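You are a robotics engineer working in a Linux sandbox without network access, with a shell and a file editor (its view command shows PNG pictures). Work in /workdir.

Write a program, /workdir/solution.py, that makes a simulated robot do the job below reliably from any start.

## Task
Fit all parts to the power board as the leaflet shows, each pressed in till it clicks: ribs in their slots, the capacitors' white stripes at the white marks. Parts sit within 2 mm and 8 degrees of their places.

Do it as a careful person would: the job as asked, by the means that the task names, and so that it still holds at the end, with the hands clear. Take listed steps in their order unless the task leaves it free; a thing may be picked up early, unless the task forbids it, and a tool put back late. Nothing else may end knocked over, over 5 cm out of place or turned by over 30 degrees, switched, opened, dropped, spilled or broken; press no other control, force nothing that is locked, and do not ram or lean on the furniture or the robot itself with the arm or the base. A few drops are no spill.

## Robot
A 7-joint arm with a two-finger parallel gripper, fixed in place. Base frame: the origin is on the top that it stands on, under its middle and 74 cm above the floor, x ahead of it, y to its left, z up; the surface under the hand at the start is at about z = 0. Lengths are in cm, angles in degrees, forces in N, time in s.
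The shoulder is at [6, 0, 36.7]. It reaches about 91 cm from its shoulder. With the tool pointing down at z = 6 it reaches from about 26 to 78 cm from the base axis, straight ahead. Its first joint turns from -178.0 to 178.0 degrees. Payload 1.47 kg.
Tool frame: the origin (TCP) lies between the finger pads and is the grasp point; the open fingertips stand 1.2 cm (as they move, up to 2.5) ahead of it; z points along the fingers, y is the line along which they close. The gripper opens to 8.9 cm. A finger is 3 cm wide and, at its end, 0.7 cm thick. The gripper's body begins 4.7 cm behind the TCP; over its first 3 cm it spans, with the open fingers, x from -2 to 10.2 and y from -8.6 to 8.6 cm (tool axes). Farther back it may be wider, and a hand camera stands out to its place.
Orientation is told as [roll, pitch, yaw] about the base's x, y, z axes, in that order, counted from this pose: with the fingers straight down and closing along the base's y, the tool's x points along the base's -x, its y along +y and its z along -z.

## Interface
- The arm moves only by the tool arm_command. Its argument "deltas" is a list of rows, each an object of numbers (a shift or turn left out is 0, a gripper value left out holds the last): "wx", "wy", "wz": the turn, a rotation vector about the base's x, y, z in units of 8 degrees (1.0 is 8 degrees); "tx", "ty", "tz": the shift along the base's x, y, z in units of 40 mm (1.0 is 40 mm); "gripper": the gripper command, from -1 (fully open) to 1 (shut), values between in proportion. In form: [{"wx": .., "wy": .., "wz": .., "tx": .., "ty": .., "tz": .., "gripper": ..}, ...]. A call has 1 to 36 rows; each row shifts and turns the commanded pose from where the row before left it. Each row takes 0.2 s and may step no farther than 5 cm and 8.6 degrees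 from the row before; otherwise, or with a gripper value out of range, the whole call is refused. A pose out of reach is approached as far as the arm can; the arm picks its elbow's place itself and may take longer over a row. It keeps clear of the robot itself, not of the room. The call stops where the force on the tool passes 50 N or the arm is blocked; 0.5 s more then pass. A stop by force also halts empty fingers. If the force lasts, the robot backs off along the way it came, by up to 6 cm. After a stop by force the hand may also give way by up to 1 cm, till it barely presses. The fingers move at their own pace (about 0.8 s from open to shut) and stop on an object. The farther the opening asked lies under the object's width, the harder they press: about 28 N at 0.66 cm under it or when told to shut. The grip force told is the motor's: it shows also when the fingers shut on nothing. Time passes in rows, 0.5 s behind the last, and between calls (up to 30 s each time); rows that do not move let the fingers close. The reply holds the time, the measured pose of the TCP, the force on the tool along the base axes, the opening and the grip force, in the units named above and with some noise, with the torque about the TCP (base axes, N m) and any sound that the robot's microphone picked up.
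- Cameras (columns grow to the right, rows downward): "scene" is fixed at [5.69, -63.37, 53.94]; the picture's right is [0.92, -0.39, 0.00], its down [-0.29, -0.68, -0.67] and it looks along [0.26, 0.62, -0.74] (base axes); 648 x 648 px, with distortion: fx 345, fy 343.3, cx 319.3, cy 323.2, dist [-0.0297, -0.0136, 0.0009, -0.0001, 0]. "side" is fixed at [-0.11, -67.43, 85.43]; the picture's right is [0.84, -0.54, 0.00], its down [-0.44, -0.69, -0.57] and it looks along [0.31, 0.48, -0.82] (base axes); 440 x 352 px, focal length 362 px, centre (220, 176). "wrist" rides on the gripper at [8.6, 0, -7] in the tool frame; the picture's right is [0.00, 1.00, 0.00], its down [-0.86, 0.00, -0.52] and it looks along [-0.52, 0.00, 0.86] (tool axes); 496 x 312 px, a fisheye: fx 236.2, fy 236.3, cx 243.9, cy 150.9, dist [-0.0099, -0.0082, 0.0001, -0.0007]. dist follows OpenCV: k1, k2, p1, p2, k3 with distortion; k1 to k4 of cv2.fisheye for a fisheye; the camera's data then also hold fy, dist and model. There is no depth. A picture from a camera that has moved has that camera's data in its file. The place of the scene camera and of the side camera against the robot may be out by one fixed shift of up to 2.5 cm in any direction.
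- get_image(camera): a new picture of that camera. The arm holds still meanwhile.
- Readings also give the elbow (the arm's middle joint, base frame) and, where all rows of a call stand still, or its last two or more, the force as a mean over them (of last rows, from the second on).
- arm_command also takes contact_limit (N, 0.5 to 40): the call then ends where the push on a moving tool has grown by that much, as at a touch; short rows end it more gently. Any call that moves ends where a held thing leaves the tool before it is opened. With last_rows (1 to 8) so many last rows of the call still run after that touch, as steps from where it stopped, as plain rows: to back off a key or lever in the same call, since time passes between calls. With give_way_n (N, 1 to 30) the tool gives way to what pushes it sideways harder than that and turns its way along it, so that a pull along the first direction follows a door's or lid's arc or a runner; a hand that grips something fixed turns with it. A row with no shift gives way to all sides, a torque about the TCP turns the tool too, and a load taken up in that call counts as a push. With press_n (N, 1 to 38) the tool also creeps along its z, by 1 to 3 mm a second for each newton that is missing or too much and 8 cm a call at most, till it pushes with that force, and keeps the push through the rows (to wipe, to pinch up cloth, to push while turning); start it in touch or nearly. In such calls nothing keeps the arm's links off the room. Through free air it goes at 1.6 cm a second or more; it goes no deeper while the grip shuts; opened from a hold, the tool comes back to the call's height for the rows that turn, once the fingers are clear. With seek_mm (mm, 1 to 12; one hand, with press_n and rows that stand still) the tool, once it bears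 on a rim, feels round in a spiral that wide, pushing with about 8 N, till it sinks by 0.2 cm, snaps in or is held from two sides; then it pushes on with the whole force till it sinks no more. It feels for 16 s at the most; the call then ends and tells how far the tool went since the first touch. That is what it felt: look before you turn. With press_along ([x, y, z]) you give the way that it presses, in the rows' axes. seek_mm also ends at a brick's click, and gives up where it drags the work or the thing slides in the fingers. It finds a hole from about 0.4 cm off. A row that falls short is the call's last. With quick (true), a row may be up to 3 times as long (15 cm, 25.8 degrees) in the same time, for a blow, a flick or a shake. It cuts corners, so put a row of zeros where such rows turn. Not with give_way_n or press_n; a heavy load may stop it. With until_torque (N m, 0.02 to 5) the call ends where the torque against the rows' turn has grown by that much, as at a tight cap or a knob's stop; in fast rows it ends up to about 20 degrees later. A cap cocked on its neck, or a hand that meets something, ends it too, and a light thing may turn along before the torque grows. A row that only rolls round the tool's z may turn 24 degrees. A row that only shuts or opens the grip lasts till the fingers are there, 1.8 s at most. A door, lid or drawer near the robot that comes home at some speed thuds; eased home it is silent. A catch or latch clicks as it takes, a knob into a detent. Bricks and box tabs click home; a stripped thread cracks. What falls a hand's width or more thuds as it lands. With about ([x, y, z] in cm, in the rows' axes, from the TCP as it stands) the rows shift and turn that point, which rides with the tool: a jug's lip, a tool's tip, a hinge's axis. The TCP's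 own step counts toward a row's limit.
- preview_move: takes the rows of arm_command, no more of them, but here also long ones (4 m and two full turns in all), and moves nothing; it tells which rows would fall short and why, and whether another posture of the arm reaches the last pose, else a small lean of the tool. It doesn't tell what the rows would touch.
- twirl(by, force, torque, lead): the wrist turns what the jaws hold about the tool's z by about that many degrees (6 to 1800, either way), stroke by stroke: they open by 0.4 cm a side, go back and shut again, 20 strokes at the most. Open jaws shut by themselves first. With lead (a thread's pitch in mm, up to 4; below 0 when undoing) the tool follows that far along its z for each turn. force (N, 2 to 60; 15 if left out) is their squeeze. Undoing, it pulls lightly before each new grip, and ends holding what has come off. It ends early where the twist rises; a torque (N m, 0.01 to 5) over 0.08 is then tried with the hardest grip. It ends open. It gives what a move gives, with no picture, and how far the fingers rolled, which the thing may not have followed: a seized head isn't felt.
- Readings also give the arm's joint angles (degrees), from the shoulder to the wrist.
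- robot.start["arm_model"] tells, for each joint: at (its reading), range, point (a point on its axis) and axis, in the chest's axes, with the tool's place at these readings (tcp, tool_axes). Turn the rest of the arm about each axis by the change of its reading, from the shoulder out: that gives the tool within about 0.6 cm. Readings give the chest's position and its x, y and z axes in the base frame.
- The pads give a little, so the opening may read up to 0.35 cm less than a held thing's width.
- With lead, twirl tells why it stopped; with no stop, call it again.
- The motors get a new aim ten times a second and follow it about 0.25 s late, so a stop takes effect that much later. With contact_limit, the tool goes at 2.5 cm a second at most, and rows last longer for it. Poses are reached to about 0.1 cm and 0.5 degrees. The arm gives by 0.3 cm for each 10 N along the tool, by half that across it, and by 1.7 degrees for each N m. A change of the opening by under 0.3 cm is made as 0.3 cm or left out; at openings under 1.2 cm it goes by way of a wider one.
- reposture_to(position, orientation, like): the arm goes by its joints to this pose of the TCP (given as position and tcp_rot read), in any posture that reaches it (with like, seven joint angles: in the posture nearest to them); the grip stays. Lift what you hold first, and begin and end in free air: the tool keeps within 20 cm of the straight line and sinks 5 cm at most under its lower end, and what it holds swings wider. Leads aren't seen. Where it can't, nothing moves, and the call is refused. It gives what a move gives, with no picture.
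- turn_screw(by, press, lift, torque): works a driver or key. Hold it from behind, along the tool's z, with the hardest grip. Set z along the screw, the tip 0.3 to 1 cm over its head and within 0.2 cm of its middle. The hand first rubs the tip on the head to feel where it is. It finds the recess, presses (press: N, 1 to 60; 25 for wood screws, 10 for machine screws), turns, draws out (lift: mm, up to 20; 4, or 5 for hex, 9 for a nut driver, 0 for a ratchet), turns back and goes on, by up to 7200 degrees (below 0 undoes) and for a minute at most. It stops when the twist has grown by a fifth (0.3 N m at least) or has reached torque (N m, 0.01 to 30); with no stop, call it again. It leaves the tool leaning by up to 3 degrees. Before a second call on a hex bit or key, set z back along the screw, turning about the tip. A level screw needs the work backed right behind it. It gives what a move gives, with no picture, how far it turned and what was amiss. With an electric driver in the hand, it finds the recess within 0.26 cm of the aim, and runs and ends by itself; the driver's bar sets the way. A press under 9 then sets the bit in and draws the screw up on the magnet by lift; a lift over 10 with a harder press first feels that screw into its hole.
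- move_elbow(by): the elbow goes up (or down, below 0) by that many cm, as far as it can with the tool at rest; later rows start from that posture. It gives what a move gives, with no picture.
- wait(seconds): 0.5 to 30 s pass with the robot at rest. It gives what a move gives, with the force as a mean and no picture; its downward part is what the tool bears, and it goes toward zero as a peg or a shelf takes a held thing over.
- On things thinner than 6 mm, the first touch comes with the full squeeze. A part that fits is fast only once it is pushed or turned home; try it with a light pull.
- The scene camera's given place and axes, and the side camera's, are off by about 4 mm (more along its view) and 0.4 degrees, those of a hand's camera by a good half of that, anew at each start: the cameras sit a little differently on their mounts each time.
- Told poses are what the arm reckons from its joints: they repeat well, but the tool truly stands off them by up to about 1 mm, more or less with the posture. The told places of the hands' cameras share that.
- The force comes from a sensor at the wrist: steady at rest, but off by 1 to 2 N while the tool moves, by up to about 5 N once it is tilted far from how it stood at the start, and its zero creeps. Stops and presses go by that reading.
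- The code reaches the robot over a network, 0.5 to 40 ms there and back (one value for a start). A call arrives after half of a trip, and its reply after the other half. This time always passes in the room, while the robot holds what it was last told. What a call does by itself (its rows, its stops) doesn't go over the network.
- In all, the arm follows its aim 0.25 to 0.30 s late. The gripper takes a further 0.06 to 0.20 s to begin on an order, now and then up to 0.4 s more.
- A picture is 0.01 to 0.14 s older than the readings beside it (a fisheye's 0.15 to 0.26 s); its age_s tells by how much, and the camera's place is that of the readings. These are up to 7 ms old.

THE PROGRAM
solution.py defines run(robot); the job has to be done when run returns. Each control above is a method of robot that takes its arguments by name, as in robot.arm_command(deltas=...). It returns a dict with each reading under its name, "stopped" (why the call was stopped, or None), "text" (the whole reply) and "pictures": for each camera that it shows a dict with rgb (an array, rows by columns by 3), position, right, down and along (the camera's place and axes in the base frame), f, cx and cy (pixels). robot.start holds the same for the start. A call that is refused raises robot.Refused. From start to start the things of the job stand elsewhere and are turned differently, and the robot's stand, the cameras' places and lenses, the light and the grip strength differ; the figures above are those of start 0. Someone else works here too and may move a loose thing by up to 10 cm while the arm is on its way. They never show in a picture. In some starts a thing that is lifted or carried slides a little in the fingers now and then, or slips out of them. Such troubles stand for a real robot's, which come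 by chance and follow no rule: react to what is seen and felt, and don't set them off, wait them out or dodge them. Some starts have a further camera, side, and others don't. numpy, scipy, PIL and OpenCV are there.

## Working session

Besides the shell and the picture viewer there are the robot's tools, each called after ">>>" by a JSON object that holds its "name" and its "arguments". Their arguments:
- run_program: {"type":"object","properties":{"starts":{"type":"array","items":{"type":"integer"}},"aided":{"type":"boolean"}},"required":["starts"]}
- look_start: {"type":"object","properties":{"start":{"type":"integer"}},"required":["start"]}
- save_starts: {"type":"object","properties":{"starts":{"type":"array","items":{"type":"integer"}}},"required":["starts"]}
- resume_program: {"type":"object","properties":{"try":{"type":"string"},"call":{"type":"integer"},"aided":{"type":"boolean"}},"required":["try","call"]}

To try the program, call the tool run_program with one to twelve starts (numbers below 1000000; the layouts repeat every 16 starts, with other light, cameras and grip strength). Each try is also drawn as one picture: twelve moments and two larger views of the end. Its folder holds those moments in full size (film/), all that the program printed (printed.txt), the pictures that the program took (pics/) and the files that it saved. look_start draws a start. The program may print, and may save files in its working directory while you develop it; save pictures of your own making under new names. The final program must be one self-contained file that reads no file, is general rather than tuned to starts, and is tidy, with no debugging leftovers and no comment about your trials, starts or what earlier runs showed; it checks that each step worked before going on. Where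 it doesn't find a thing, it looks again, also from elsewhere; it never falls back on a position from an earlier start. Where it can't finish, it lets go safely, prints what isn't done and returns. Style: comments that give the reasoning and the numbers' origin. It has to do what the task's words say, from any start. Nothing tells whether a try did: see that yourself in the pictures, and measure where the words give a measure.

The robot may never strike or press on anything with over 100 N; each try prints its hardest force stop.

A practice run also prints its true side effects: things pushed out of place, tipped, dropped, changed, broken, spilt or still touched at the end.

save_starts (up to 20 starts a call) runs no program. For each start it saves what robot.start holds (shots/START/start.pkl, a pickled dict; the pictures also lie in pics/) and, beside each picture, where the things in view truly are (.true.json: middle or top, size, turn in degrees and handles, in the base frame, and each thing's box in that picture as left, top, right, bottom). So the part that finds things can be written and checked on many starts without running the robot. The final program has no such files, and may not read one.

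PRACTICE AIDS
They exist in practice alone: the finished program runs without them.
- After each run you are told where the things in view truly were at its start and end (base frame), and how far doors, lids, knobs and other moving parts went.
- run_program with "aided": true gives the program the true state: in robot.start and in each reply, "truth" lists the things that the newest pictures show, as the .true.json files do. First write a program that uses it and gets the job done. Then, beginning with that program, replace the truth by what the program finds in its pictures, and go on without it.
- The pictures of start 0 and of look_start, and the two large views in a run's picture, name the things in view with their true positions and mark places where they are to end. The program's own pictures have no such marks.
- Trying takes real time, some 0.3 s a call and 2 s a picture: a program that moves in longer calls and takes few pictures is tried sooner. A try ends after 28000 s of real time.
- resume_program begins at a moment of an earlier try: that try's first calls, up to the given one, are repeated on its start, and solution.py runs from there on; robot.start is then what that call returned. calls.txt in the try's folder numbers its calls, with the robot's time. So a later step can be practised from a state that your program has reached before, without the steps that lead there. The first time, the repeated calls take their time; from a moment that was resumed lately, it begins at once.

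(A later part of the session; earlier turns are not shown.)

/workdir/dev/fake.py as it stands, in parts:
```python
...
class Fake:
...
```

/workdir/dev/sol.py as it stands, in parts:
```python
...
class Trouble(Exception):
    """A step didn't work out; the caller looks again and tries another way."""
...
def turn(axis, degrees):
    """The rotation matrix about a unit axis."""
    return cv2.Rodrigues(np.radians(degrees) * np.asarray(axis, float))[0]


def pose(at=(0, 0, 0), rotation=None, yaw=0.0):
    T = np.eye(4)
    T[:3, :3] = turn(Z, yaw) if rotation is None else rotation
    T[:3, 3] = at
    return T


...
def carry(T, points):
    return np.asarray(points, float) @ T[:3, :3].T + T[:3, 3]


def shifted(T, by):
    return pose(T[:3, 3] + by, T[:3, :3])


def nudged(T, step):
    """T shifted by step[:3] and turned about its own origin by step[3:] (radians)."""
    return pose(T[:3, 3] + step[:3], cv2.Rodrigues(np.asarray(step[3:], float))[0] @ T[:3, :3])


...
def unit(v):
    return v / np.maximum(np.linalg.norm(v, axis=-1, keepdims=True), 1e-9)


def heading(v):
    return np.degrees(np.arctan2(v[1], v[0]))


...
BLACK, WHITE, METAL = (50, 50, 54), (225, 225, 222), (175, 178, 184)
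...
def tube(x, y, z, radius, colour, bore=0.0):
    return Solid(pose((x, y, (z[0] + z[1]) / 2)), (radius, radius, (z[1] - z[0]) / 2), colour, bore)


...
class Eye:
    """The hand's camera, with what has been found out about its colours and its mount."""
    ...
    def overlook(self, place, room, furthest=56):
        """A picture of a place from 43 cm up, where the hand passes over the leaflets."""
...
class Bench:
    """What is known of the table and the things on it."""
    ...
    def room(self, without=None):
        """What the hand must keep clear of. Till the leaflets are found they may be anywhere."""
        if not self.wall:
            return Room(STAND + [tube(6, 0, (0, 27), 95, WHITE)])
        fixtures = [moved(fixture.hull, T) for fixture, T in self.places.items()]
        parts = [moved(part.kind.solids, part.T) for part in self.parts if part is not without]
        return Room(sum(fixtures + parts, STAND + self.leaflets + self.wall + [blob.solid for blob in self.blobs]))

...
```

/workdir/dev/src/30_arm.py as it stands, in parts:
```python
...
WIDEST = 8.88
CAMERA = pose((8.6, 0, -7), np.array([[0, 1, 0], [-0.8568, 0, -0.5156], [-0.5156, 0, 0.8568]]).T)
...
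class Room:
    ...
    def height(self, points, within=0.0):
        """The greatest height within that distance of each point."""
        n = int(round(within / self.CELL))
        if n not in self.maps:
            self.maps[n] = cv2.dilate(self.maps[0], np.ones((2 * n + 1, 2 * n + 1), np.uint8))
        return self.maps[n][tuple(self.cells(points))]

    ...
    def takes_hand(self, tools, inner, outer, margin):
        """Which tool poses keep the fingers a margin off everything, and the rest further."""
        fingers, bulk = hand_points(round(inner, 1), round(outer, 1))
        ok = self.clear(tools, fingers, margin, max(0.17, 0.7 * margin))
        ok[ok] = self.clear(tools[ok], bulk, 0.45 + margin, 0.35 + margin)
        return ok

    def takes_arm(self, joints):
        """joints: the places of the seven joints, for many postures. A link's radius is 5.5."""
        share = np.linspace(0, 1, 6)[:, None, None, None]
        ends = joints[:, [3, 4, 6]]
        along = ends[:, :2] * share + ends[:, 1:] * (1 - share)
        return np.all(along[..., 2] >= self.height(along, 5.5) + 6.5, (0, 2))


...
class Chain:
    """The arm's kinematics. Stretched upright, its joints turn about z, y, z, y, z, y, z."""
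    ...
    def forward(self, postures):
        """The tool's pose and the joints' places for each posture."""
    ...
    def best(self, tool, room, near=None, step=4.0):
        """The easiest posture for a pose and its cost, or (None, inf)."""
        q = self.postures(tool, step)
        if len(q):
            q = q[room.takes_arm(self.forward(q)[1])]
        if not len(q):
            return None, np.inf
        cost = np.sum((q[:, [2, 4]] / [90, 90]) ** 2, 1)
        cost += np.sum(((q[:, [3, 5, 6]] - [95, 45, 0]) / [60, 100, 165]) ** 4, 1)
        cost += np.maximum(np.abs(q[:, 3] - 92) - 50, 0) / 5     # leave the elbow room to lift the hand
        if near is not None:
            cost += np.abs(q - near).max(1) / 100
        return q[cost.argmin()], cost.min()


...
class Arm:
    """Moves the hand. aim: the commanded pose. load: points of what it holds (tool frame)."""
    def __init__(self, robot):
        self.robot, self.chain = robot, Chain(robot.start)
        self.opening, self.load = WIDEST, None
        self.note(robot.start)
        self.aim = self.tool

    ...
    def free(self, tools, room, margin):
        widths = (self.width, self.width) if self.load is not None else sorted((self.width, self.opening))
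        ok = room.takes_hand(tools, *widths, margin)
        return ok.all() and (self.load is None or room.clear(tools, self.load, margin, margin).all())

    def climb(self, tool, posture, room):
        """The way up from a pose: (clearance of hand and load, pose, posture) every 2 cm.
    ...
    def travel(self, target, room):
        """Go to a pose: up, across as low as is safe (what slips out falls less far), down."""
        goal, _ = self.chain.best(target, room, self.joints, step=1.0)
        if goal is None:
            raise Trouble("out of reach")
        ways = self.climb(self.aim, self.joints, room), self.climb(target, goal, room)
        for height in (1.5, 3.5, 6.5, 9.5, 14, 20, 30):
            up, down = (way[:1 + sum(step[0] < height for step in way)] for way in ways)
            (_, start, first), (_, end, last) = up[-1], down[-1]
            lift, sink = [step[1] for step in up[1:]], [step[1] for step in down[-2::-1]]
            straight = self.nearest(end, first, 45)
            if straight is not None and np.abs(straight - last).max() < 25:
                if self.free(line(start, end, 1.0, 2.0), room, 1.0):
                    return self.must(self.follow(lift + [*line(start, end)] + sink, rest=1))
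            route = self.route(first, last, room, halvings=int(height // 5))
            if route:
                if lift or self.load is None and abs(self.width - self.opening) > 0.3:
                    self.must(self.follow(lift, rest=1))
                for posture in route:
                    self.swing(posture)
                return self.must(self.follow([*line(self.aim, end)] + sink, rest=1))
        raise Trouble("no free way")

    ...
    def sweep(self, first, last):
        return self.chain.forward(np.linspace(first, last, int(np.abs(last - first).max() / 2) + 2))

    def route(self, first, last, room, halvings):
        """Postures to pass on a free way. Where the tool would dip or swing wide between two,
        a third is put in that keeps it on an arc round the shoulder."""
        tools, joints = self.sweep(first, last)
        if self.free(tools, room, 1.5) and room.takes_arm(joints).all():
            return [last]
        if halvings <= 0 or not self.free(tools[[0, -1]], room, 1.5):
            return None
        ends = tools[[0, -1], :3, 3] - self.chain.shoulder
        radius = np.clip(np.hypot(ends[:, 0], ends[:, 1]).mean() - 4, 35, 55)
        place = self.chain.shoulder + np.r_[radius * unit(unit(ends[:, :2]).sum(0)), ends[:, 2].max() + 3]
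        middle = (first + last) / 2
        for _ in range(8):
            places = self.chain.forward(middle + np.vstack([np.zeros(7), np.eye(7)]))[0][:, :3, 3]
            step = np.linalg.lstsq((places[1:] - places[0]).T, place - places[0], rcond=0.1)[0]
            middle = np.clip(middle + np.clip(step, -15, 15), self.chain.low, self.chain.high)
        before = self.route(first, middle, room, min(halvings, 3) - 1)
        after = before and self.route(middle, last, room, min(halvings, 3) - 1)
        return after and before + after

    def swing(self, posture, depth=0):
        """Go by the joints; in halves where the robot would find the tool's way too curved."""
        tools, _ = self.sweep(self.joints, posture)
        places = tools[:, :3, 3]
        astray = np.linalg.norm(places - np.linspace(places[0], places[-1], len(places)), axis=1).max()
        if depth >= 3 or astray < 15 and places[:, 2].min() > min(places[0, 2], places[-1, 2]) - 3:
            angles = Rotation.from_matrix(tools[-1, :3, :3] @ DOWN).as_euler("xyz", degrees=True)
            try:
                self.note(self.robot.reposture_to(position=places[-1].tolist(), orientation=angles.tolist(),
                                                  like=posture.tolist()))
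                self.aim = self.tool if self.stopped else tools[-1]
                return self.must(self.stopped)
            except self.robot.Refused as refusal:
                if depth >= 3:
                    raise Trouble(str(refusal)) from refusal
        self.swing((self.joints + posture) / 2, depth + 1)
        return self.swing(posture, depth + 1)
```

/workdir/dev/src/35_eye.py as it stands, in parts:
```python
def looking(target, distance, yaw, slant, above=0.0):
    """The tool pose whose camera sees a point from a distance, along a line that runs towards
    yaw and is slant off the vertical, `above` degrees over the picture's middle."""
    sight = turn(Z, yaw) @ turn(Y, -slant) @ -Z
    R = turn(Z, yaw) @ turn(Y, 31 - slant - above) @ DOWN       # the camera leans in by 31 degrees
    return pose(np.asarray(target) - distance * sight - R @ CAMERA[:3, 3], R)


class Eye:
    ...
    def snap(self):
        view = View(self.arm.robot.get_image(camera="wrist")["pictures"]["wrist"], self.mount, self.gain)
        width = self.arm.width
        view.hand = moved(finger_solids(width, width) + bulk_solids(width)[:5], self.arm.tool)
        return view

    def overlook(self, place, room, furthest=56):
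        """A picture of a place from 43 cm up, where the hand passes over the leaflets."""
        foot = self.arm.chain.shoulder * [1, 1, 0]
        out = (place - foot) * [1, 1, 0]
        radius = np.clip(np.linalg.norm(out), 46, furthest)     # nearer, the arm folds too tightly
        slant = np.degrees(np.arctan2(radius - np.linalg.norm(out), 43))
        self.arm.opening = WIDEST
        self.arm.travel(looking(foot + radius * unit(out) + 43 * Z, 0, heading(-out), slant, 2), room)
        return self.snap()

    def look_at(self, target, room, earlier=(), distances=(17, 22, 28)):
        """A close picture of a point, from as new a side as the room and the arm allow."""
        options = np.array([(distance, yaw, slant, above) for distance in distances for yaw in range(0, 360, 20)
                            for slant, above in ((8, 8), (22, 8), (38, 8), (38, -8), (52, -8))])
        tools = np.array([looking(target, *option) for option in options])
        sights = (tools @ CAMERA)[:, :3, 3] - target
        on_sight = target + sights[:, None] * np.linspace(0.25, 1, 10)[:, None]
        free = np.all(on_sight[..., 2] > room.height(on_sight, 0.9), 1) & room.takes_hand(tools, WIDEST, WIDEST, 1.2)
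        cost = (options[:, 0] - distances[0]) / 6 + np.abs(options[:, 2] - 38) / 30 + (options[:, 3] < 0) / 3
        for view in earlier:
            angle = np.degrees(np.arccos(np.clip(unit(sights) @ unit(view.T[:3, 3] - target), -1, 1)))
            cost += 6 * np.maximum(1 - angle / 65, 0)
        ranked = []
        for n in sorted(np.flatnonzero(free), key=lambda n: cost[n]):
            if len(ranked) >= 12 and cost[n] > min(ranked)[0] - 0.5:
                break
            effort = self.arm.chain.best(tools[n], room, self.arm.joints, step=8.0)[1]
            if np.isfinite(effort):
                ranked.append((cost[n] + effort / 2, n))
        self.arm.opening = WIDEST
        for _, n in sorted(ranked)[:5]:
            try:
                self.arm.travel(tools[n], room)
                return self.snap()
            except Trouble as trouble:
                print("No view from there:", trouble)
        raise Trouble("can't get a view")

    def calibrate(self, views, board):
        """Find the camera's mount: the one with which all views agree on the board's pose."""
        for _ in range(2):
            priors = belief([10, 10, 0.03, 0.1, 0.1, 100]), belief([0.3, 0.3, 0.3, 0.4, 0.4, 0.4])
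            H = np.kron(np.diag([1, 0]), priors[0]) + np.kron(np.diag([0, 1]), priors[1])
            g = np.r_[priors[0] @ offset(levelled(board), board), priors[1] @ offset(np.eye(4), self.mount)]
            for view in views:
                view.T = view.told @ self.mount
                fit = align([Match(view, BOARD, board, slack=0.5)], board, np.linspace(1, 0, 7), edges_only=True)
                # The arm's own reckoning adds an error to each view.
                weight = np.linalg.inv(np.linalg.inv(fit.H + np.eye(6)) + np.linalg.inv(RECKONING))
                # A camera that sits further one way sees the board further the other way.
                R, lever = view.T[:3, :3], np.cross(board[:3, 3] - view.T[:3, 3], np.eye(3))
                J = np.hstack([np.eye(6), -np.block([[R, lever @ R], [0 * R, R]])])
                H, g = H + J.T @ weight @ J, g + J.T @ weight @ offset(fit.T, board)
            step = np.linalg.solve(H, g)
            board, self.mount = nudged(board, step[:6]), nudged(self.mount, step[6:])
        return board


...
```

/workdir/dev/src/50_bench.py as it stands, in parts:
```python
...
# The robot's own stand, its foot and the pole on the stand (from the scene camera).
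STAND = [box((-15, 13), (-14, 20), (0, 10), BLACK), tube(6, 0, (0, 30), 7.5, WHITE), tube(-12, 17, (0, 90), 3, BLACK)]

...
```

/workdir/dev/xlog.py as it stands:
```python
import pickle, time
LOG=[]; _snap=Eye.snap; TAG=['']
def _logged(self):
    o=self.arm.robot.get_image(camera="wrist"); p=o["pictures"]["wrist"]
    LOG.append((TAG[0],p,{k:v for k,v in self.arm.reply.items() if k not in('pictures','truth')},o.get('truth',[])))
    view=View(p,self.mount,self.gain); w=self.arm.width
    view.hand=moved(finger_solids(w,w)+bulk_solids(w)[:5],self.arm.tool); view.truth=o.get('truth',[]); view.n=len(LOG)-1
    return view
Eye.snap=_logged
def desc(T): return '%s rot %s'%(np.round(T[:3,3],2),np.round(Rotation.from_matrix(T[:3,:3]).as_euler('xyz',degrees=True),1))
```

>>> {"name": "run_program", "arguments": {"starts": [1,6,9,3], "aided": true}}

```text
start 1: the program crashed; ended at 0 s after 0 calls; force stops 0; side effects: none; picture: runs/011_start1/film.png
truly, at the start (base frame, cm): capacitor middle [54.4, -17.1, 1.5], turned -5.0 degrees; capacitor middle [48.6, 0.7, 1.5], turned -70.0 degrees; capacitor middle [42.7, -18.3, 1.5], turned 123.0 degrees; capacitor middle [46.9, 5.3, 1.5], turned 160.0 degrees; ring choke middle [30.1, 5.1, 1.4], turned -157.0 degrees; relay middle [23.6, -5.3, 1.3], turned -45.0 degrees; relay middle [56.5, -6.0, 1.3], turned 100.0 degrees; control card middle [12.1, -47.9, 3.2], turned -112.0 degrees; driver card middle [14.6, -42.0, 3.2], turned -112.0 degrees; orange fuse middle [10.5, -40.3, 2.6], turned -112.0 degrees; orange fuse middle [4.3, -44.7, 2.6], turned -112.0 degrees; yellow fuse middle [8.0, -46.2, 2.6], turned -112.0 degrees; orange fuse middle [6.8, -38.8, 2.6], turned -112.0 degrees; short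 terminal block middle [10.9, -15.2, 0.8], turned 11.0 degrees; long terminal block middle [27.6, -34.6, 1.1], turned -131.0 degrees; kitting block middle [38.8, -2.1, 1.3], turned -136.0 degrees
truly, at the end (base frame, cm): capacitor middle [54.4, -17.1, 1.5], turned -5.0 degrees; capacitor middle [48.6, 0.7, 1.5], turned -70.0 degrees; capacitor middle [42.7, -18.3, 1.5], turned 123.0 degrees; capacitor middle [46.9, 5.3, 1.5], turned 160.0 degrees; ring choke middle [30.1, 5.1, 1.4], turned -157.0 degrees; relay middle [23.6, -5.3, 1.3], turned -45.0 degrees; relay middle [56.5, -6.0, 1.3], turned 100.0 degrees; control card middle [12.1, -47.9, 3.2], turned -112.0 degrees; driver card middle [14.6, -42.0, 3.2], turned -112.0 degrees; orange fuse middle [10.5, -40.3, 2.6], turned -112.0 degrees; orange fuse middle [4.3, -44.7, 2.6], turned -112.0 degrees; yellow fuse middle [8.0, -46.2, 2.6], turned -112.0 degrees; orange fuse middle [6.8, -38.8, 2.6], turned -112.0 degrees; short terminal block middle [10.9, -15.2, 0.8], turned 11.0 degrees; long terminal block middle [27.6, -34.6, 1.1], turned -131.0 degrees; kitting block middle [38.8, -2.1, 1.3], turned -136.0 degrees
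Traceback (most recent call last):
  File "solution.py", line 1223, in run
    TAG[0]='survey'; V=b.survey()
                       ~~~~~~~~^^
  File "solution.py", line 1175, in survey
    board, room = self.find_board(), self.room()
                  ~~~~~~~~~~~~~~~^^
  File "solution.py", line 1165, in find_board
    view = self.eye.overlook(place, room, furthest=46)
  File "solution.py", line 935, in overlook
    self.arm.travel(looking(foot + radius * unit(out) + 43 * Z, 0, heading(-out), slant, 2), room)
    ~~~~~~~~~~~~~~~^^^^^^^^^^^^^^^^^^^^^^^^^^^^^^^^^^^^^^^^^^^^^^^^^^^^^^^^^^^^^^^^^^^^^^^^^^^^^^^
  File "solution.py", line 858, in travel
    raise Trouble("no free way")
<run_path>.Trouble: no free way

start 6: the program crashed; ended at 0 s after 0 calls; force stops 0; side effects: none; picture: runs/011_start6/film.png
truly, at the start (base frame, cm): capacitor middle [71.7, -44.4, 1.5], turned 17.0 degrees; capacitor middle [66.1, -50.9, 1.5], turned -19.0 degrees; capacitor middle [53.4, -45.5, 1.5], turned -71.0 degrees; capacitor middle [76.5, -32.4, 1.5], turned -45.0 degrees; ring choke middle [54.4, -22.7, 1.5], turned -147.0 degrees; relay middle [65.9, -21.7, 1.6], turned 12.0 degrees; relay middle [44.5, -20.7, 1.3], turned -83.0 degrees; control card middle [10.8, -30.5, 3.2], turned -153.0 degrees; driver card middle [16.5, -27.7, 3.2], turned -153.0 degrees; orange fuse middle [14.5, -23.7, 2.6], turned -153.0 degrees; orange fuse middle [7.0, -23.0, 2.6], turned -153.0 degrees; yellow fuse middle [8.8, -26.6, 2.6], turned -153.0 degrees; orange fuse middle [12.7, -20.1, 2.6], turned -153.0 degrees; short terminal block middle [17.1, -31.3, 1.4], turned 79.0 degrees; long terminal block middle [4.2, -56.7, 0.8], turned -5.0 degrees; copper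 winding middle [-6.5, -31.3, 0.7], turned -180.0 degrees
truly, at the end (base frame, cm): capacitor middle [71.7, -44.4, 1.5], turned 17.0 degrees; capacitor middle [66.1, -50.9, 1.5], turned -19.0 degrees; capacitor middle [53.4, -45.5, 1.5], turned -71.0 degrees; capacitor middle [76.5, -32.4, 1.5], turned -45.0 degrees; ring choke middle [54.4, -22.7, 1.5], turned -147.0 degrees; relay middle [65.9, -21.7, 1.6], turned 12.0 degrees; relay middle [44.5, -20.7, 1.3], turned -83.0 degrees; control card middle [10.8, -30.5, 3.2], turned -153.0 degrees; driver card middle [16.5, -27.7, 3.2], turned -153.0 degrees; orange fuse middle [14.5, -23.7, 2.6], turned -153.0 degrees; orange fuse middle [7.0, -23.0, 2.6], turned -153.0 degrees; yellow fuse middle [8.8, -26.6, 2.6], turned -153.0 degrees; orange fuse middle [12.7, -20.1, 2.6], turned -153.0 degrees; short terminal block middle [17.1, -31.3, 1.4], turned 79.0 degrees; long terminal block middle [4.2, -56.7, 0.8], turned -5.0 degrees; copper winding middle [-6.5, -31.3, 0.7], turned -180.0 degrees
Traceback (most recent call last):
  File "solution.py", line 1223, in run
    TAG[0]='survey'; V=b.survey()
                       ~~~~~~~~^^
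  File "solution.py", line 1175, in survey
    board, room = self.find_board(), self.room()
                  ~~~~~~~~~~~~~~~^^
  File "solution.py", line 1165, in find_board
    view = self.eye.overlook(place, room, furthest=46)
  File "solution.py", line 935, in overlook
    self.arm.travel(looking(foot + radius * unit(out) + 43 * Z, 0, heading(-out), slant, 2), room)
    ~~~~~~~~~~~~~~~^^^^^^^^^^^^^^^^^^^^^^^^^^^^^^^^^^^^^^^^^^^^^^^^^^^^^^^^^^^^^^^^^^^^^^^^^^^^^^^
  File "solution.py", line 858, in travel
    raise Trouble("no free way")
<run_path>.Trouble: no free way

start 9: the program crashed; ended at 5 s after 8 calls; force stops 0; side effects: none; picture: runs/011_start9/film.png
truly, at the start (base frame, cm): capacitor middle [32.1, 66.6, 1.5], turned 57.0 degrees; capacitor middle [39.0, 54.8, 3.4], turned -145.0 degrees; capacitor middle [35.0, 46.2, 1.5], turned -90.0 degrees; capacitor middle [25.4, 69.7, 1.5], turned -100.0 degrees; ring choke middle [22.3, 28.9, 0.9], turned 89.0 degrees; relay middle [12.8, 57.0, 1.3], turned -53.0 degrees; relay middle [19.4, 39.2, 1.3], turned -68.0 degrees; control card middle [37.6, 4.7, 3.2], turned -97.0 degrees; driver card middle [38.4, 11.0, 3.2], turned -97.0 degrees; orange fuse middle [34.0, 11.6, 2.6], turned -97.0 degrees; orange fuse middle [29.2, 5.7, 2.6], turned -97.0 degrees; yellow fuse middle [33.2, 5.2, 2.6], turned -97.0 degrees; orange fuse middle [30.0, 12.1, 2.6], turned -97.0 degrees; short terminal block middle [22.5, 19.5, 0.8], turned -173.0 degrees; long terminal block middle [41.2, -5.6, 0.8], turned -28.0 degrees; kitting block middle [32.8, 54.8, 1.3], turned -90.0 degrees
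truly, at the end (base frame, cm): capacitor middle [32.1, 66.6, 1.5], turned 57.0 degrees; capacitor middle [39.0, 54.8, 3.4], turned -145.0 degrees; capacitor middle [35.0, 46.2, 1.5], turned -90.0 degrees; capacitor middle [25.4, 69.7, 1.5], turned -100.0 degrees; ring choke middle [22.3, 28.9, 0.9], turned 89.0 degrees; relay middle [12.8, 57.0, 1.3], turned -53.0 degrees; relay middle [19.4, 39.2, 1.3], turned -68.0 degrees; control card middle [37.6, 4.7, 3.2], turned -97.0 degrees; driver card middle [38.4, 11.0, 3.2], turned -97.0 degrees; orange fuse middle [34.0, 11.6, 2.6], turned -97.0 degrees; orange fuse middle [29.2, 5.7, 2.6], turned -97.0 degrees; yellow fuse middle [33.2, 5.2, 2.6], turned -97.0 degrees; orange fuse middle [30.0, 12.1, 2.6], turned -97.0 degrees; short terminal block middle [22.5, 19.5, 0.8], turned -173.0 degrees; long terminal block middle [41.2, -5.6, 0.8], turned -28.0 degrees; kitting block middle [32.8, 54.8, 1.3], turned -90.0 degrees
Traceback (most recent call last):
  File "solution.py", line 897, in swing
    self.note(self.robot.reposture_to(position=places[-1].tolist(), orientation=angles.tolist(),
              ~~~~~~~~~~~~~~~~~~~~~~~^^^^^^^^^^^^^^^^^^^^^^^^^^^^^^^^^^^^^^^^^^^^^^^^^^^^^^^^^^^
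Refused: it found no way there; nothing moved

The above exception was the direct cause of the following exception:

Traceback (most recent call last):
  File "solution.py", line 1223, in run
    TAG[0]='survey'; V=b.survey()
                       ~~~~~~~~^^
  File "solution.py", line 1175, in survey
    board, room = self.find_board(), self.room()
                  ~~~~~~~~~~~~~~~^^
  File "solution.py", line 1165, in find_board
    view = self.eye.overlook(place, room, furthest=46)
  File "solution.py", line 935, in overlook
    self.arm.travel(looking(foot + radius * unit(out) + 43 * Z, 0, heading(-out), slant, 2), room)
    ~~~~~~~~~~~~~~~^^^^^^^^^^^^^^^^^^^^^^^^^^^^^^^^^^^^^^^^^^^^^^^^^^^^^^^^^^^^^^^^^^^^^^^^^^^^^^^
  File "solution.py", line 856, in travel
    self.swing(posture)
    ~~~~~~~~~~^^^^^^^^^
  File "solution.py", line 905, in swing
    return self.swing(posture, depth + 1)
           ~~~~~~~~~~^^^^^^^^^^^^^^^^^^^^
  File "solution.py", line 905, in swing
    return self.swing(posture, depth + 1)
           ~~~~~~~~~~^^^^^^^^^^^^^^^^^^^^
  File "solution.py", line 905, in swing
    return self.swing(posture, depth + 1)
           ~~~~~~~~~~^^^^^^^^^^^^^^^^^^^^
  File "solution.py", line 903, in swing
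    raise Trouble(str(refusal)) from refusal
<run_path>.Trouble: it found no way there; nothing moved

start 3: the program crashed; ended at 6 s after 8 calls; force stops 0; side effects: none; picture: runs/011_start3/film.png
truly, at the start (base frame, cm): capacitor middle [30.6, 76.3, 1.5], turned 61.0 degrees; capacitor middle [50.3, 67.6, 1.5], turned -11.0 degrees; capacitor middle [39.7, 62.9, 1.5], turned 93.0 degrees; capacitor middle [19.5, 65.7, 3.4], turned -94.0 degrees; ring choke middle [44.8, 51.5, 0.9], turned -22.0 degrees; relay middle [22.0, 57.6, 3.0], turned 40.0 degrees; relay middle [24.3, 47.6, 1.6], turned 153.0 degrees; control card middle [32.0, 13.7, 3.2], turned -90.0 degrees; driver card middle [32.0, 20.1, 3.2], turned -90.0 degrees; orange fuse middle [27.6, 20.1, 2.6], turned -90.0 degrees; orange fuse middle [23.6, 13.7, 2.6], turned -90.0 degrees; yellow fuse middle [27.6, 13.7, 2.6], turned -90.0 degrees; orange fuse middle [23.6, 20.1, 2.6], turned -90.0 degrees; short terminal block middle [18.3, 29.2, 0.8], turned -63.0 degrees; long terminal block middle [21.3, 37.6, 0.8], turned -114.0 degrees; kitting block middle [25.5, 16.9, 1.4], turned -90.0 degrees
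truly, at the end (base frame, cm): capacitor middle [30.6, 76.3, 1.5], turned 61.0 degrees; capacitor middle [50.3, 67.6, 1.5], turned -11.0 degrees; capacitor middle [39.7, 62.9, 1.5], turned 93.0 degrees; capacitor middle [19.5, 65.7, 3.4], turned -94.0 degrees; ring choke middle [44.8, 51.5, 0.9], turned -22.0 degrees; relay middle [22.0, 57.6, 3.0], turned 40.0 degrees; relay middle [24.3, 47.6, 1.6], turned 153.0 degrees; control card middle [32.0, 13.7, 3.2], turned -90.0 degrees; driver card middle [32.0, 20.1, 3.2], turned -90.0 degrees; orange fuse middle [27.6, 20.1, 2.6], turned -90.0 degrees; orange fuse middle [23.6, 13.7, 2.6], turned -90.0 degrees; yellow fuse middle [27.6, 13.7, 2.6], turned -90.0 degrees; orange fuse middle [23.6, 20.1, 2.6], turned -90.0 degrees; short terminal block middle [18.3, 29.2, 0.8], turned -63.0 degrees; long terminal block middle [21.3, 37.6, 0.8], turned -114.0 degrees; kitting block middle [25.5, 16.9, 1.4], turned -90.0 degrees
Traceback (most recent call last):
  File "solution.py", line 897, in swing
    self.note(self.robot.reposture_to(position=places[-1].tolist(), orientation=angles.tolist(),
              ~~~~~~~~~~~~~~~~~~~~~~~^^^^^^^^^^^^^^^^^^^^^^^^^^^^^^^^^^^^^^^^^^^^^^^^^^^^^^^^^^^
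Refused: it found no way there; nothing moved

The above exception was the direct cause of the following exception:

Traceback (most recent call last):
  File "solution.py", line 1223, in run
    TAG[0]='survey'; V=b.survey()
                       ~~~~~~~~^^
  File "solution.py", line 1175, in survey
    board, room = self.find_board(), self.room()
                  ~~~~~~~~~~~~~~~^^
  File "solution.py", line 1165, in find_board
    view = self.eye.overlook(place, room, furthest=46)
  File "solution.py", line 935, in overlook
    self.arm.travel(looking(foot + radius * unit(out) + 43 * Z, 0, heading(-out), slant, 2), room)
    ~~~~~~~~~~~~~~~^^^^^^^^^^^^^^^^^^^^^^^^^^^^^^^^^^^^^^^^^^^^^^^^^^^^^^^^^^^^^^^^^^^^^^^^^^^^^^^
  File "solution.py", line 856, in travel
    self.swing(posture)
    ~~~~~~~~~~^^^^^^^^^
  File "solution.py", line 905, in swing
    return self.swing(posture, depth + 1)
           ~~~~~~~~~~^^^^^^^^^^^^^^^^^^^^
  File "solution.py", line 905, in swing
    return self.swing(posture, depth + 1)
           ~~~~~~~~~~^^^^^^^^^^^^^^^^^^^^
  File "solution.py", line 905, in swing
    return self.swing(posture, depth + 1)
           ~~~~~~~~~~^^^^^^^^^^^^^^^^^^^^
  File "solution.py", line 903, in swing
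    raise Trouble(str(refusal)) from refusal
<run_path>.Trouble: it found no way there; nothing moved
```

```bash
nproc
```

```text
2
```

```bash
cd /workdir/dev; cut -c1-330 ../runs/011_start9/calls.txt; cat > t11.py <<'E'
from fake import *
for n in range(16):
    r=Fake(n); a=Arm(r); e=Eye(a); b=Bench(a,e); e.snap=lambda:None
    sh=a.chain.shoulder; here=heading(a.tool[:3,3]-sh); az=min(range(-105,106,35),key=lambda x:abs(x-here)); q0=a.joints
    try: e.overlook(sh*[1,1,0]+turn(Z,az)@X*38,b.room(),46); print(n,q0.round(),a.joints.round(),r.calls)
    except Trouble as x: print(n,q0.round(),x,[(round(w[0]),w[2].round()) for w in a.climb(a.aim,a.joints,b.room())])
E
python3 t11.py
```

```text
1 1.8 s arm_command
2 3.2 s reposture_to
3 4.3 s reposture_to
4 5.2 s reposture_to
0 [-50. -19.   8. 138.   3.  61. 136.] [ 37. -58. -57. 142. -59.  69.  44.] ['swing', 'rows2']
1 [ -86.   40.  102.  126.  -42.   70. -143.] no free way [(27, array([ -86.,   40.,  102.,  126.,  -42.,   70., -143.]))]
2 [ -87.   48.  109.  126.  -46.   78. -139.] [-71. -56.  57. 142.  58.  67. -43.] ['swing', 'swing', 'swing', 'rows2']
3 [  51.  -19.    7.  149.    3.   50. -125.] [ 11. -45.  51. 144.  46.  56. -35.] ['rows5', 'swing', 'rows2']
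4 [-52.  -9.   4. 122.   1.  67. 131.] [ 36. -56. -57. 142. -58.  67.  43.] ['swing', 'rows2']
5 [  32.    2.    7.  111.   -0.   67. -142.] no free way [(32, array([  32.,    2.,    7.,  111.,   -0.,   67., -142.]))]
6 [-93. -13.   4. 140.   1.  53.  91.] no free way [(25, array([-93., -13.,   4., 140.,   1.,  53.,  91.])), (27, array([-91., -14.,   2., 138.,   1.,  57.,  91.])), (29, array([-91., -16.,   2., 136.,   1.,  60.,  91.])), (31, array([-91., -17.,   2., 133.,   1.,  64.,  91.]))]
7 [-50.  -4.   2. 126.   0.  57. 132.] [ 37. -58. -57. 142. -59.  69.  44.] ['swing', 'rows2']
8 [-49. -12.  26. 133.   6.  58. 153.] [ 37. -58. -57. 142. -59.  69.  44.] ['swing', 'rows2']
9 [ 76.  -7.   6. 136.   1.  50. -99.] [ 11. -45.  52. 144.  46.  56. -35.] ['rows5', 'swing', 'rows2']
10 [  41.  -20.    4.  146.    2.   54. -137.] no free way [(25, array([  41.,  -20.,    4.,  146.,    2.,   54., -137.])), (27, array([  40.,  -22.,    4.,  144.,    2.,   58., -137.])), (29, array([  40.,  -24.,    4.,  142.,    2.,   62., -137.])), (31, array([  40.,  -25.,    4.,  139.,    2.,   65., -137.]))]
11 [  82.  -48.  -60.  136.  -42.   78. -137.] [-36. -32.  34. 146.  26.  45. -20.] ['swing', 'rows2']
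12 [  38.    3.    6.  108.   -0.   69. -136.] no free way [(34, array([  38.,    3.,    6.,  108.,   -0.,   69., -136.]))]
13 [  90.  -43.  -66.  126.  -39.   78. -139.] [-31. -30.  29. 146.  22.  44. -17.] ['swing', 'rows2']
14 [  79.  -31.  -70.  133.  -33.   62. -151.] no free way [(25, array([  79.,  -31.,  -70.,  133.,  -33.,   62., -151.])), (27, array([  78.,  -32.,  -67.,  131.,  -33.,   66., -151.])), (29, array([  77.,  -33.,  -65.,  129.,  -32.,   70., -151.])), (31, array([  77.,  -34.,  -63.,  127.,  -31.,   73., -151.]))]
15 [-55.   1.   0. 117.   0.  62. 126.] [  2. -58. -57. 142. -59.  69.  44.] ['swing', 'rows2']
```

```bash
cd /workdir/dev; python3 - <<'E'
s=open('src/30_arm.py').read()
i=s.index('    def route('); j=s.index('    def swing(')
s=s[:i]+'''    def passes(self, first, last, room):
        tools, joints = self.sweep(first, last)
        return room.takes_arm(joints).all() and self.free(tools, room, 1.2)

    def route(self, first, last, room, tries):
        """Postures to pass on a free way. Where the tool would dip or swing wide on the direct
        one, some are tried at random beside it, the nearest first."""
        if self.passes(first, last, room):
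            return [last]
        if not (self.passes(first, first, room) and self.passes(last, last, room)):
            return None
        for spread in np.linspace(5, 25, 150)[:tries]:
            shares = np.sort(self.dice.uniform(0.1, 0.9, (1 + (spread > 12), 1)), 0)
            aside = spread * self.dice.normal(size=7) * [0.5, 1, 0.5, 1, 0.5, 1, 0.3]
            stops = [first, *np.clip(first + shares * (last - first) + aside, self.chain.low, self.chain.high), last]
            if all(self.passes(a, b, room) for a, b in zip(stops, stops[1:])):
                return stops[1:]
        return None

'''+s[j:]
s=s.replace("route = self.route(first, last, room, halvings=int(height // 5))","route = self.route(first, last, room, tries=0 if height < 6 else 30 if height < 30 else 150)")
s=s.replace("self.opening, self.load = WIDEST, None\n","self.opening, self.load, self.dice = WIDEST, None, np.random.default_rng(0)\n")
s=s.replace("cost += np.maximum(np.abs(q[:, 3] - 92) - 50, 0) / 5     # leave the elbow room to lift the hand",
"""# Keep the elbow from behind the base, and leave it some bend in hand to lift the tool.
        cost += np.maximum(-25 - q[:, 1], 0) / 15 + np.maximum(np.abs(q[:, 3] - 93) - 53, 0) / 7""")
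open('src/30_arm.py','w').write(s)
s=open('src/35_eye.py').read()
i=s.index('    def overlook('); j=s.index('    def calibrate(')
s=s[:i]+'''    def overlook(self, place, room, furthest=56):
        """A picture of a place from 43 cm up, where the hand passes over the leaflets."""
        foot = self.arm.chain.shoulder * [1, 1, 0]
        out = (place - foot) * [1, 1, 0]
        tools, costs = [], []
        for radius, twist in itertools.product(np.linspace(38, furthest, 4), range(-90, 91, 30)):
            camera = foot + radius * unit(out) + 43 * Z
            tool = looking(place, np.linalg.norm(place - camera), heading(-out) + twist, 0, 2)
            tilt = np.cross(-Z, unit(place - camera))
            tools.append(shifted(nudged(pose(), np.r_[0, 0, 0, tilt]) @ shifted(tool, -place), place))
            costs.append(abs(radius - np.linalg.norm(out)) / 12 + abs(twist) / 150)
        return self.look_from(np.array(tools), np.array(costs), room)

    def look_at(self, target, room, earlier=(), distances=(17, 22, 28)):
        """A close picture of a point, from as new a side as the room and the arm allow."""
        options = np.array([(distance, yaw, slant, above) for distance in distances for yaw in range(0, 360, 20)
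                            for slant, above in ((8, 8), (22, 8), (38, 8), (38, -8), (52, -8))])
        tools = np.array([looking(target, *option) for option in options])
        sights = (tools @ CAMERA)[:, :3, 3] - target
        costs = (options[:, 0] - distances[0]) / 6 + np.abs(options[:, 2] - 38) / 30 + (options[:, 3] < 0) / 3
        for view in earlier:
            angle = np.degrees(np.arccos(np.clip(unit(sights) @ unit(view.T[:3, 3] - target), -1, 1)))
            costs += 6 * np.maximum(1 - angle / 65, 0)
        on_sight = target + sights[:, None] * np.linspace(0.25, 1, 10)[:, None]
        unhidden = np.all(on_sight[..., 2] > room.height(on_sight, 0.9), 1)
        return self.look_from(tools[unhidden], costs[unhidden], room)

    def look_from(self, tools, costs, room):
        """A picture from one of these poses: the cheapest, counting the arm's effort."""
        ranked = []
        for n in sorted(np.flatnonzero(room.takes_hand(tools, WIDEST, WIDEST, 1.3)), key=lambda n: costs[n]):
            if len(ranked) >= 12 and costs[n] > min(ranked)[0] - 0.3:
                break
            effort = self.arm.chain.best(tools[n], room, self.arm.joints, step=8.0)[1]
            if np.isfinite(effort):
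                ranked.append((costs[n] + effort / 2, n))
        self.arm.opening = WIDEST
        for _, n in sorted(ranked)[:6]:
            try:
                self.arm.travel(tools[n], room)
                return self.snap()
            except Trouble as trouble:
                print("No view from there:", trouble)
        raise Trouble("can't get a view")

'''+s[j:]
open('src/35_eye.py','w').write(s)
s=open('src/50_bench.py').read()
s=s.replace("tube(-12, 17, (0, 90), 3, BLACK)","tube(-12, 17, (0, 90), 6, BLACK)").replace("furthest=46)","furthest=48)")
open('src/50_bench.py','w').write(s)
E
python3 build.py xlog.py x4.py; cat > t11.py <<'E'
from fake import *
B={0:(32,-29,-90),1:(24,-24,-136),2:(31,-34,178),3:(34,40,-90),4:(32,-33,180),7:(32,-33,180),5:(45,5,-135),6:(36,-34,178),8:(45,-4,-135),9:(34,31,-90),10:(50,7,-135),11:(42,-33,180),12:(39,34,-2),13:(34,-29,180),14:(36,-34,178),15:(36,-34,180)}
print(Chain(Fake().start).forward(np.array([[11,-45,52,144,46,56,-35.]]))[1][0].round())
for n in range(16):
    r=Fake(n); a=Arm(r); e=Eye(a); b=Bench(a,e); e.snap=lambda:None; room=b.room(); t=time.time()
    sh=a.chain.shoulder; here=heading(a.tool[:3,3]-sh); az=min(range(-105,106,35),key=lambda x:abs(x-here)); o=[]
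    for p,f in [(sh*[1,1,0]+turn(Z,az)@X*38,48)]+[(p,56) for p in carry(pose((*B[n][:2],0),yaw=B[n][2]),[(-30, 3, 0), (-11, -7, 0), (11, -7, 0), (30, 3, 0)])]:
        r.calls=[]; e.overlook(p,room,f); o.append('%s%d'%(a.joints.astype(int)[1:],r.calls.count('swing')))
    print(n,' '.join(o).replace('  ',' '),'%.0f %.1f'%(r.t,time.time()-t))
E
python3 t11.py
```

```text
[[  6.   0.  37.]
 [  6.   0.  37.]
 [-14.  -4.  57.]
 [-13.   1.  60.]
 [ 10.  26.  55.]
 [ 10.  26.  55.]
 [ 18.  33.  48.]]
0 [-25  1 145 -32 59 98]1 [-22 12 139 -21 68 85]0 [-21 -10 137 -27 76 90]0 [-15 -24 135 -41 59 102]0 [ -2 -10 141 -3  0  3]1 11 0.2
1 [ -25  9 145  37  62 -102]3 [-13  8 134 34 60 -96]0 [-20  0 136 22 76 -85]0 [-24 -27 138 14 69 -78]0 [-15 -21 138 18 37 -50]0 13 0.3
2 [ -25  9 145  37  62 -102]3 [ -2 12 141  4 -2 -4]2 [-18 11 143  6 32 -5]0 [-29  0 144  0 53  0]0 [-25 -7 144 28 60 -94]1 17 0.3
3 [ -25  3 145  35  60 -100]0 [ 5 14 142  5 -21 -5]2 [ -6  0 135  0 23  0]1 [-25 -8 144 27 60 -93]1 [-26 -24 142 17 62 -83]0 15 0.2
4 [-25  4 145 -31 58 97]1 [ -2 -12 141 -4 -2  4]1 [-18 -11 143 -6 32  5]0 [-24 22 140 -17 65 82]1 [-25  9 144 -27 59 93]0 12 0.1
5 [-25  1 145 34 59 -99]1 [ -2 12 141  4 -2 -4]1 [-18 11 143  6 32 -5]0 [-28  2 141  1 59 -1]0 [-29 -13 141 -8 59  7]0 11 0.1
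6 [-26 11 146 -28 56 94]0 [ 0 -11 142 -3 -11  3]2 [-18 -9 146 -6 23  5]0 [-24 10 141 -13 54 45]1 [-25  8 144 -27 60 93]1 13 0.2
7 [-25  1 145 -32 59 98]1 [ -2 -12 141 -4 -2  4]1 [-18 -11 143 -6 32  5]0 [-24 22 140 -17 65 82]1 [-25  9 144 -27 59 93]0 12 0.1
8 [ -9 13 129 -26 72 121]1 [ -3 -10 141 -3  2  3]2 [-18 -10 140 -5 38  4]0 [-30 -19 141 -11 59 10]0 [-24 13 143 -23 62 89]1 13 0.2
9 [-26 -14 146 26 56 -93]0 [ 0 13 142  5 -6 -5]1 [-19 12 144  8 29 -6]0 [-29  3 143  2 55 -2]0 [-24 -19 141 19 64 -84]1 13 0.2
10 [-25  0 145 34 59 -99]1 [ 1 10 142  3 -13 -3]2 [-18  8 147  6 20 -5]0 [-24 -18 141 20 64 -85]1 [-28 -34 141 10 64 -76]0 15 0.2
11 [ -12 -36 129  21  70 -117]1 [ 4 11 142  4 -18 -4]2 [ -6  0 134  0 26  0]1 [-25 -9 144 27 60 -93]1 [-27 -21 145 21 56 -88]0 15 0.1
12 [-25  0 145 34 59 -99]1 [ -27  23 144  43  66 -107]0 [-24 11 143 35 66 -99]0 [-14  0 140 33 32 -63]1 [ 2 10 142  3 -14 -3]1 11 0.1
13 [ -25 -64 130  6  67 -104]1 [ -2 12 141  4 -1 -4]1 [-18 11 142  6 33 -5]0 [-28  0 142  0 57  0]0 [-25 -19 142 19 63 -85]1 13 0.1
14 [ -13 -44 129  19  70 -115]1 [ 0  8 142  2 -11 -2]2 [-18  5 146  4 23 -3]0 [-24 -10 141 13 54 -45]1 [-25 -8 144 27 60 -93]1 15 0.2
15 [-25  7 145 -30 57 96]1 [ 0 -9 142 -2 -10  2]2 [-18 -9 146 -6 24  5]0 [-24 16 142 -21 62 87]1 [-25  1 145 -32 60 97]0 13 0.2
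```

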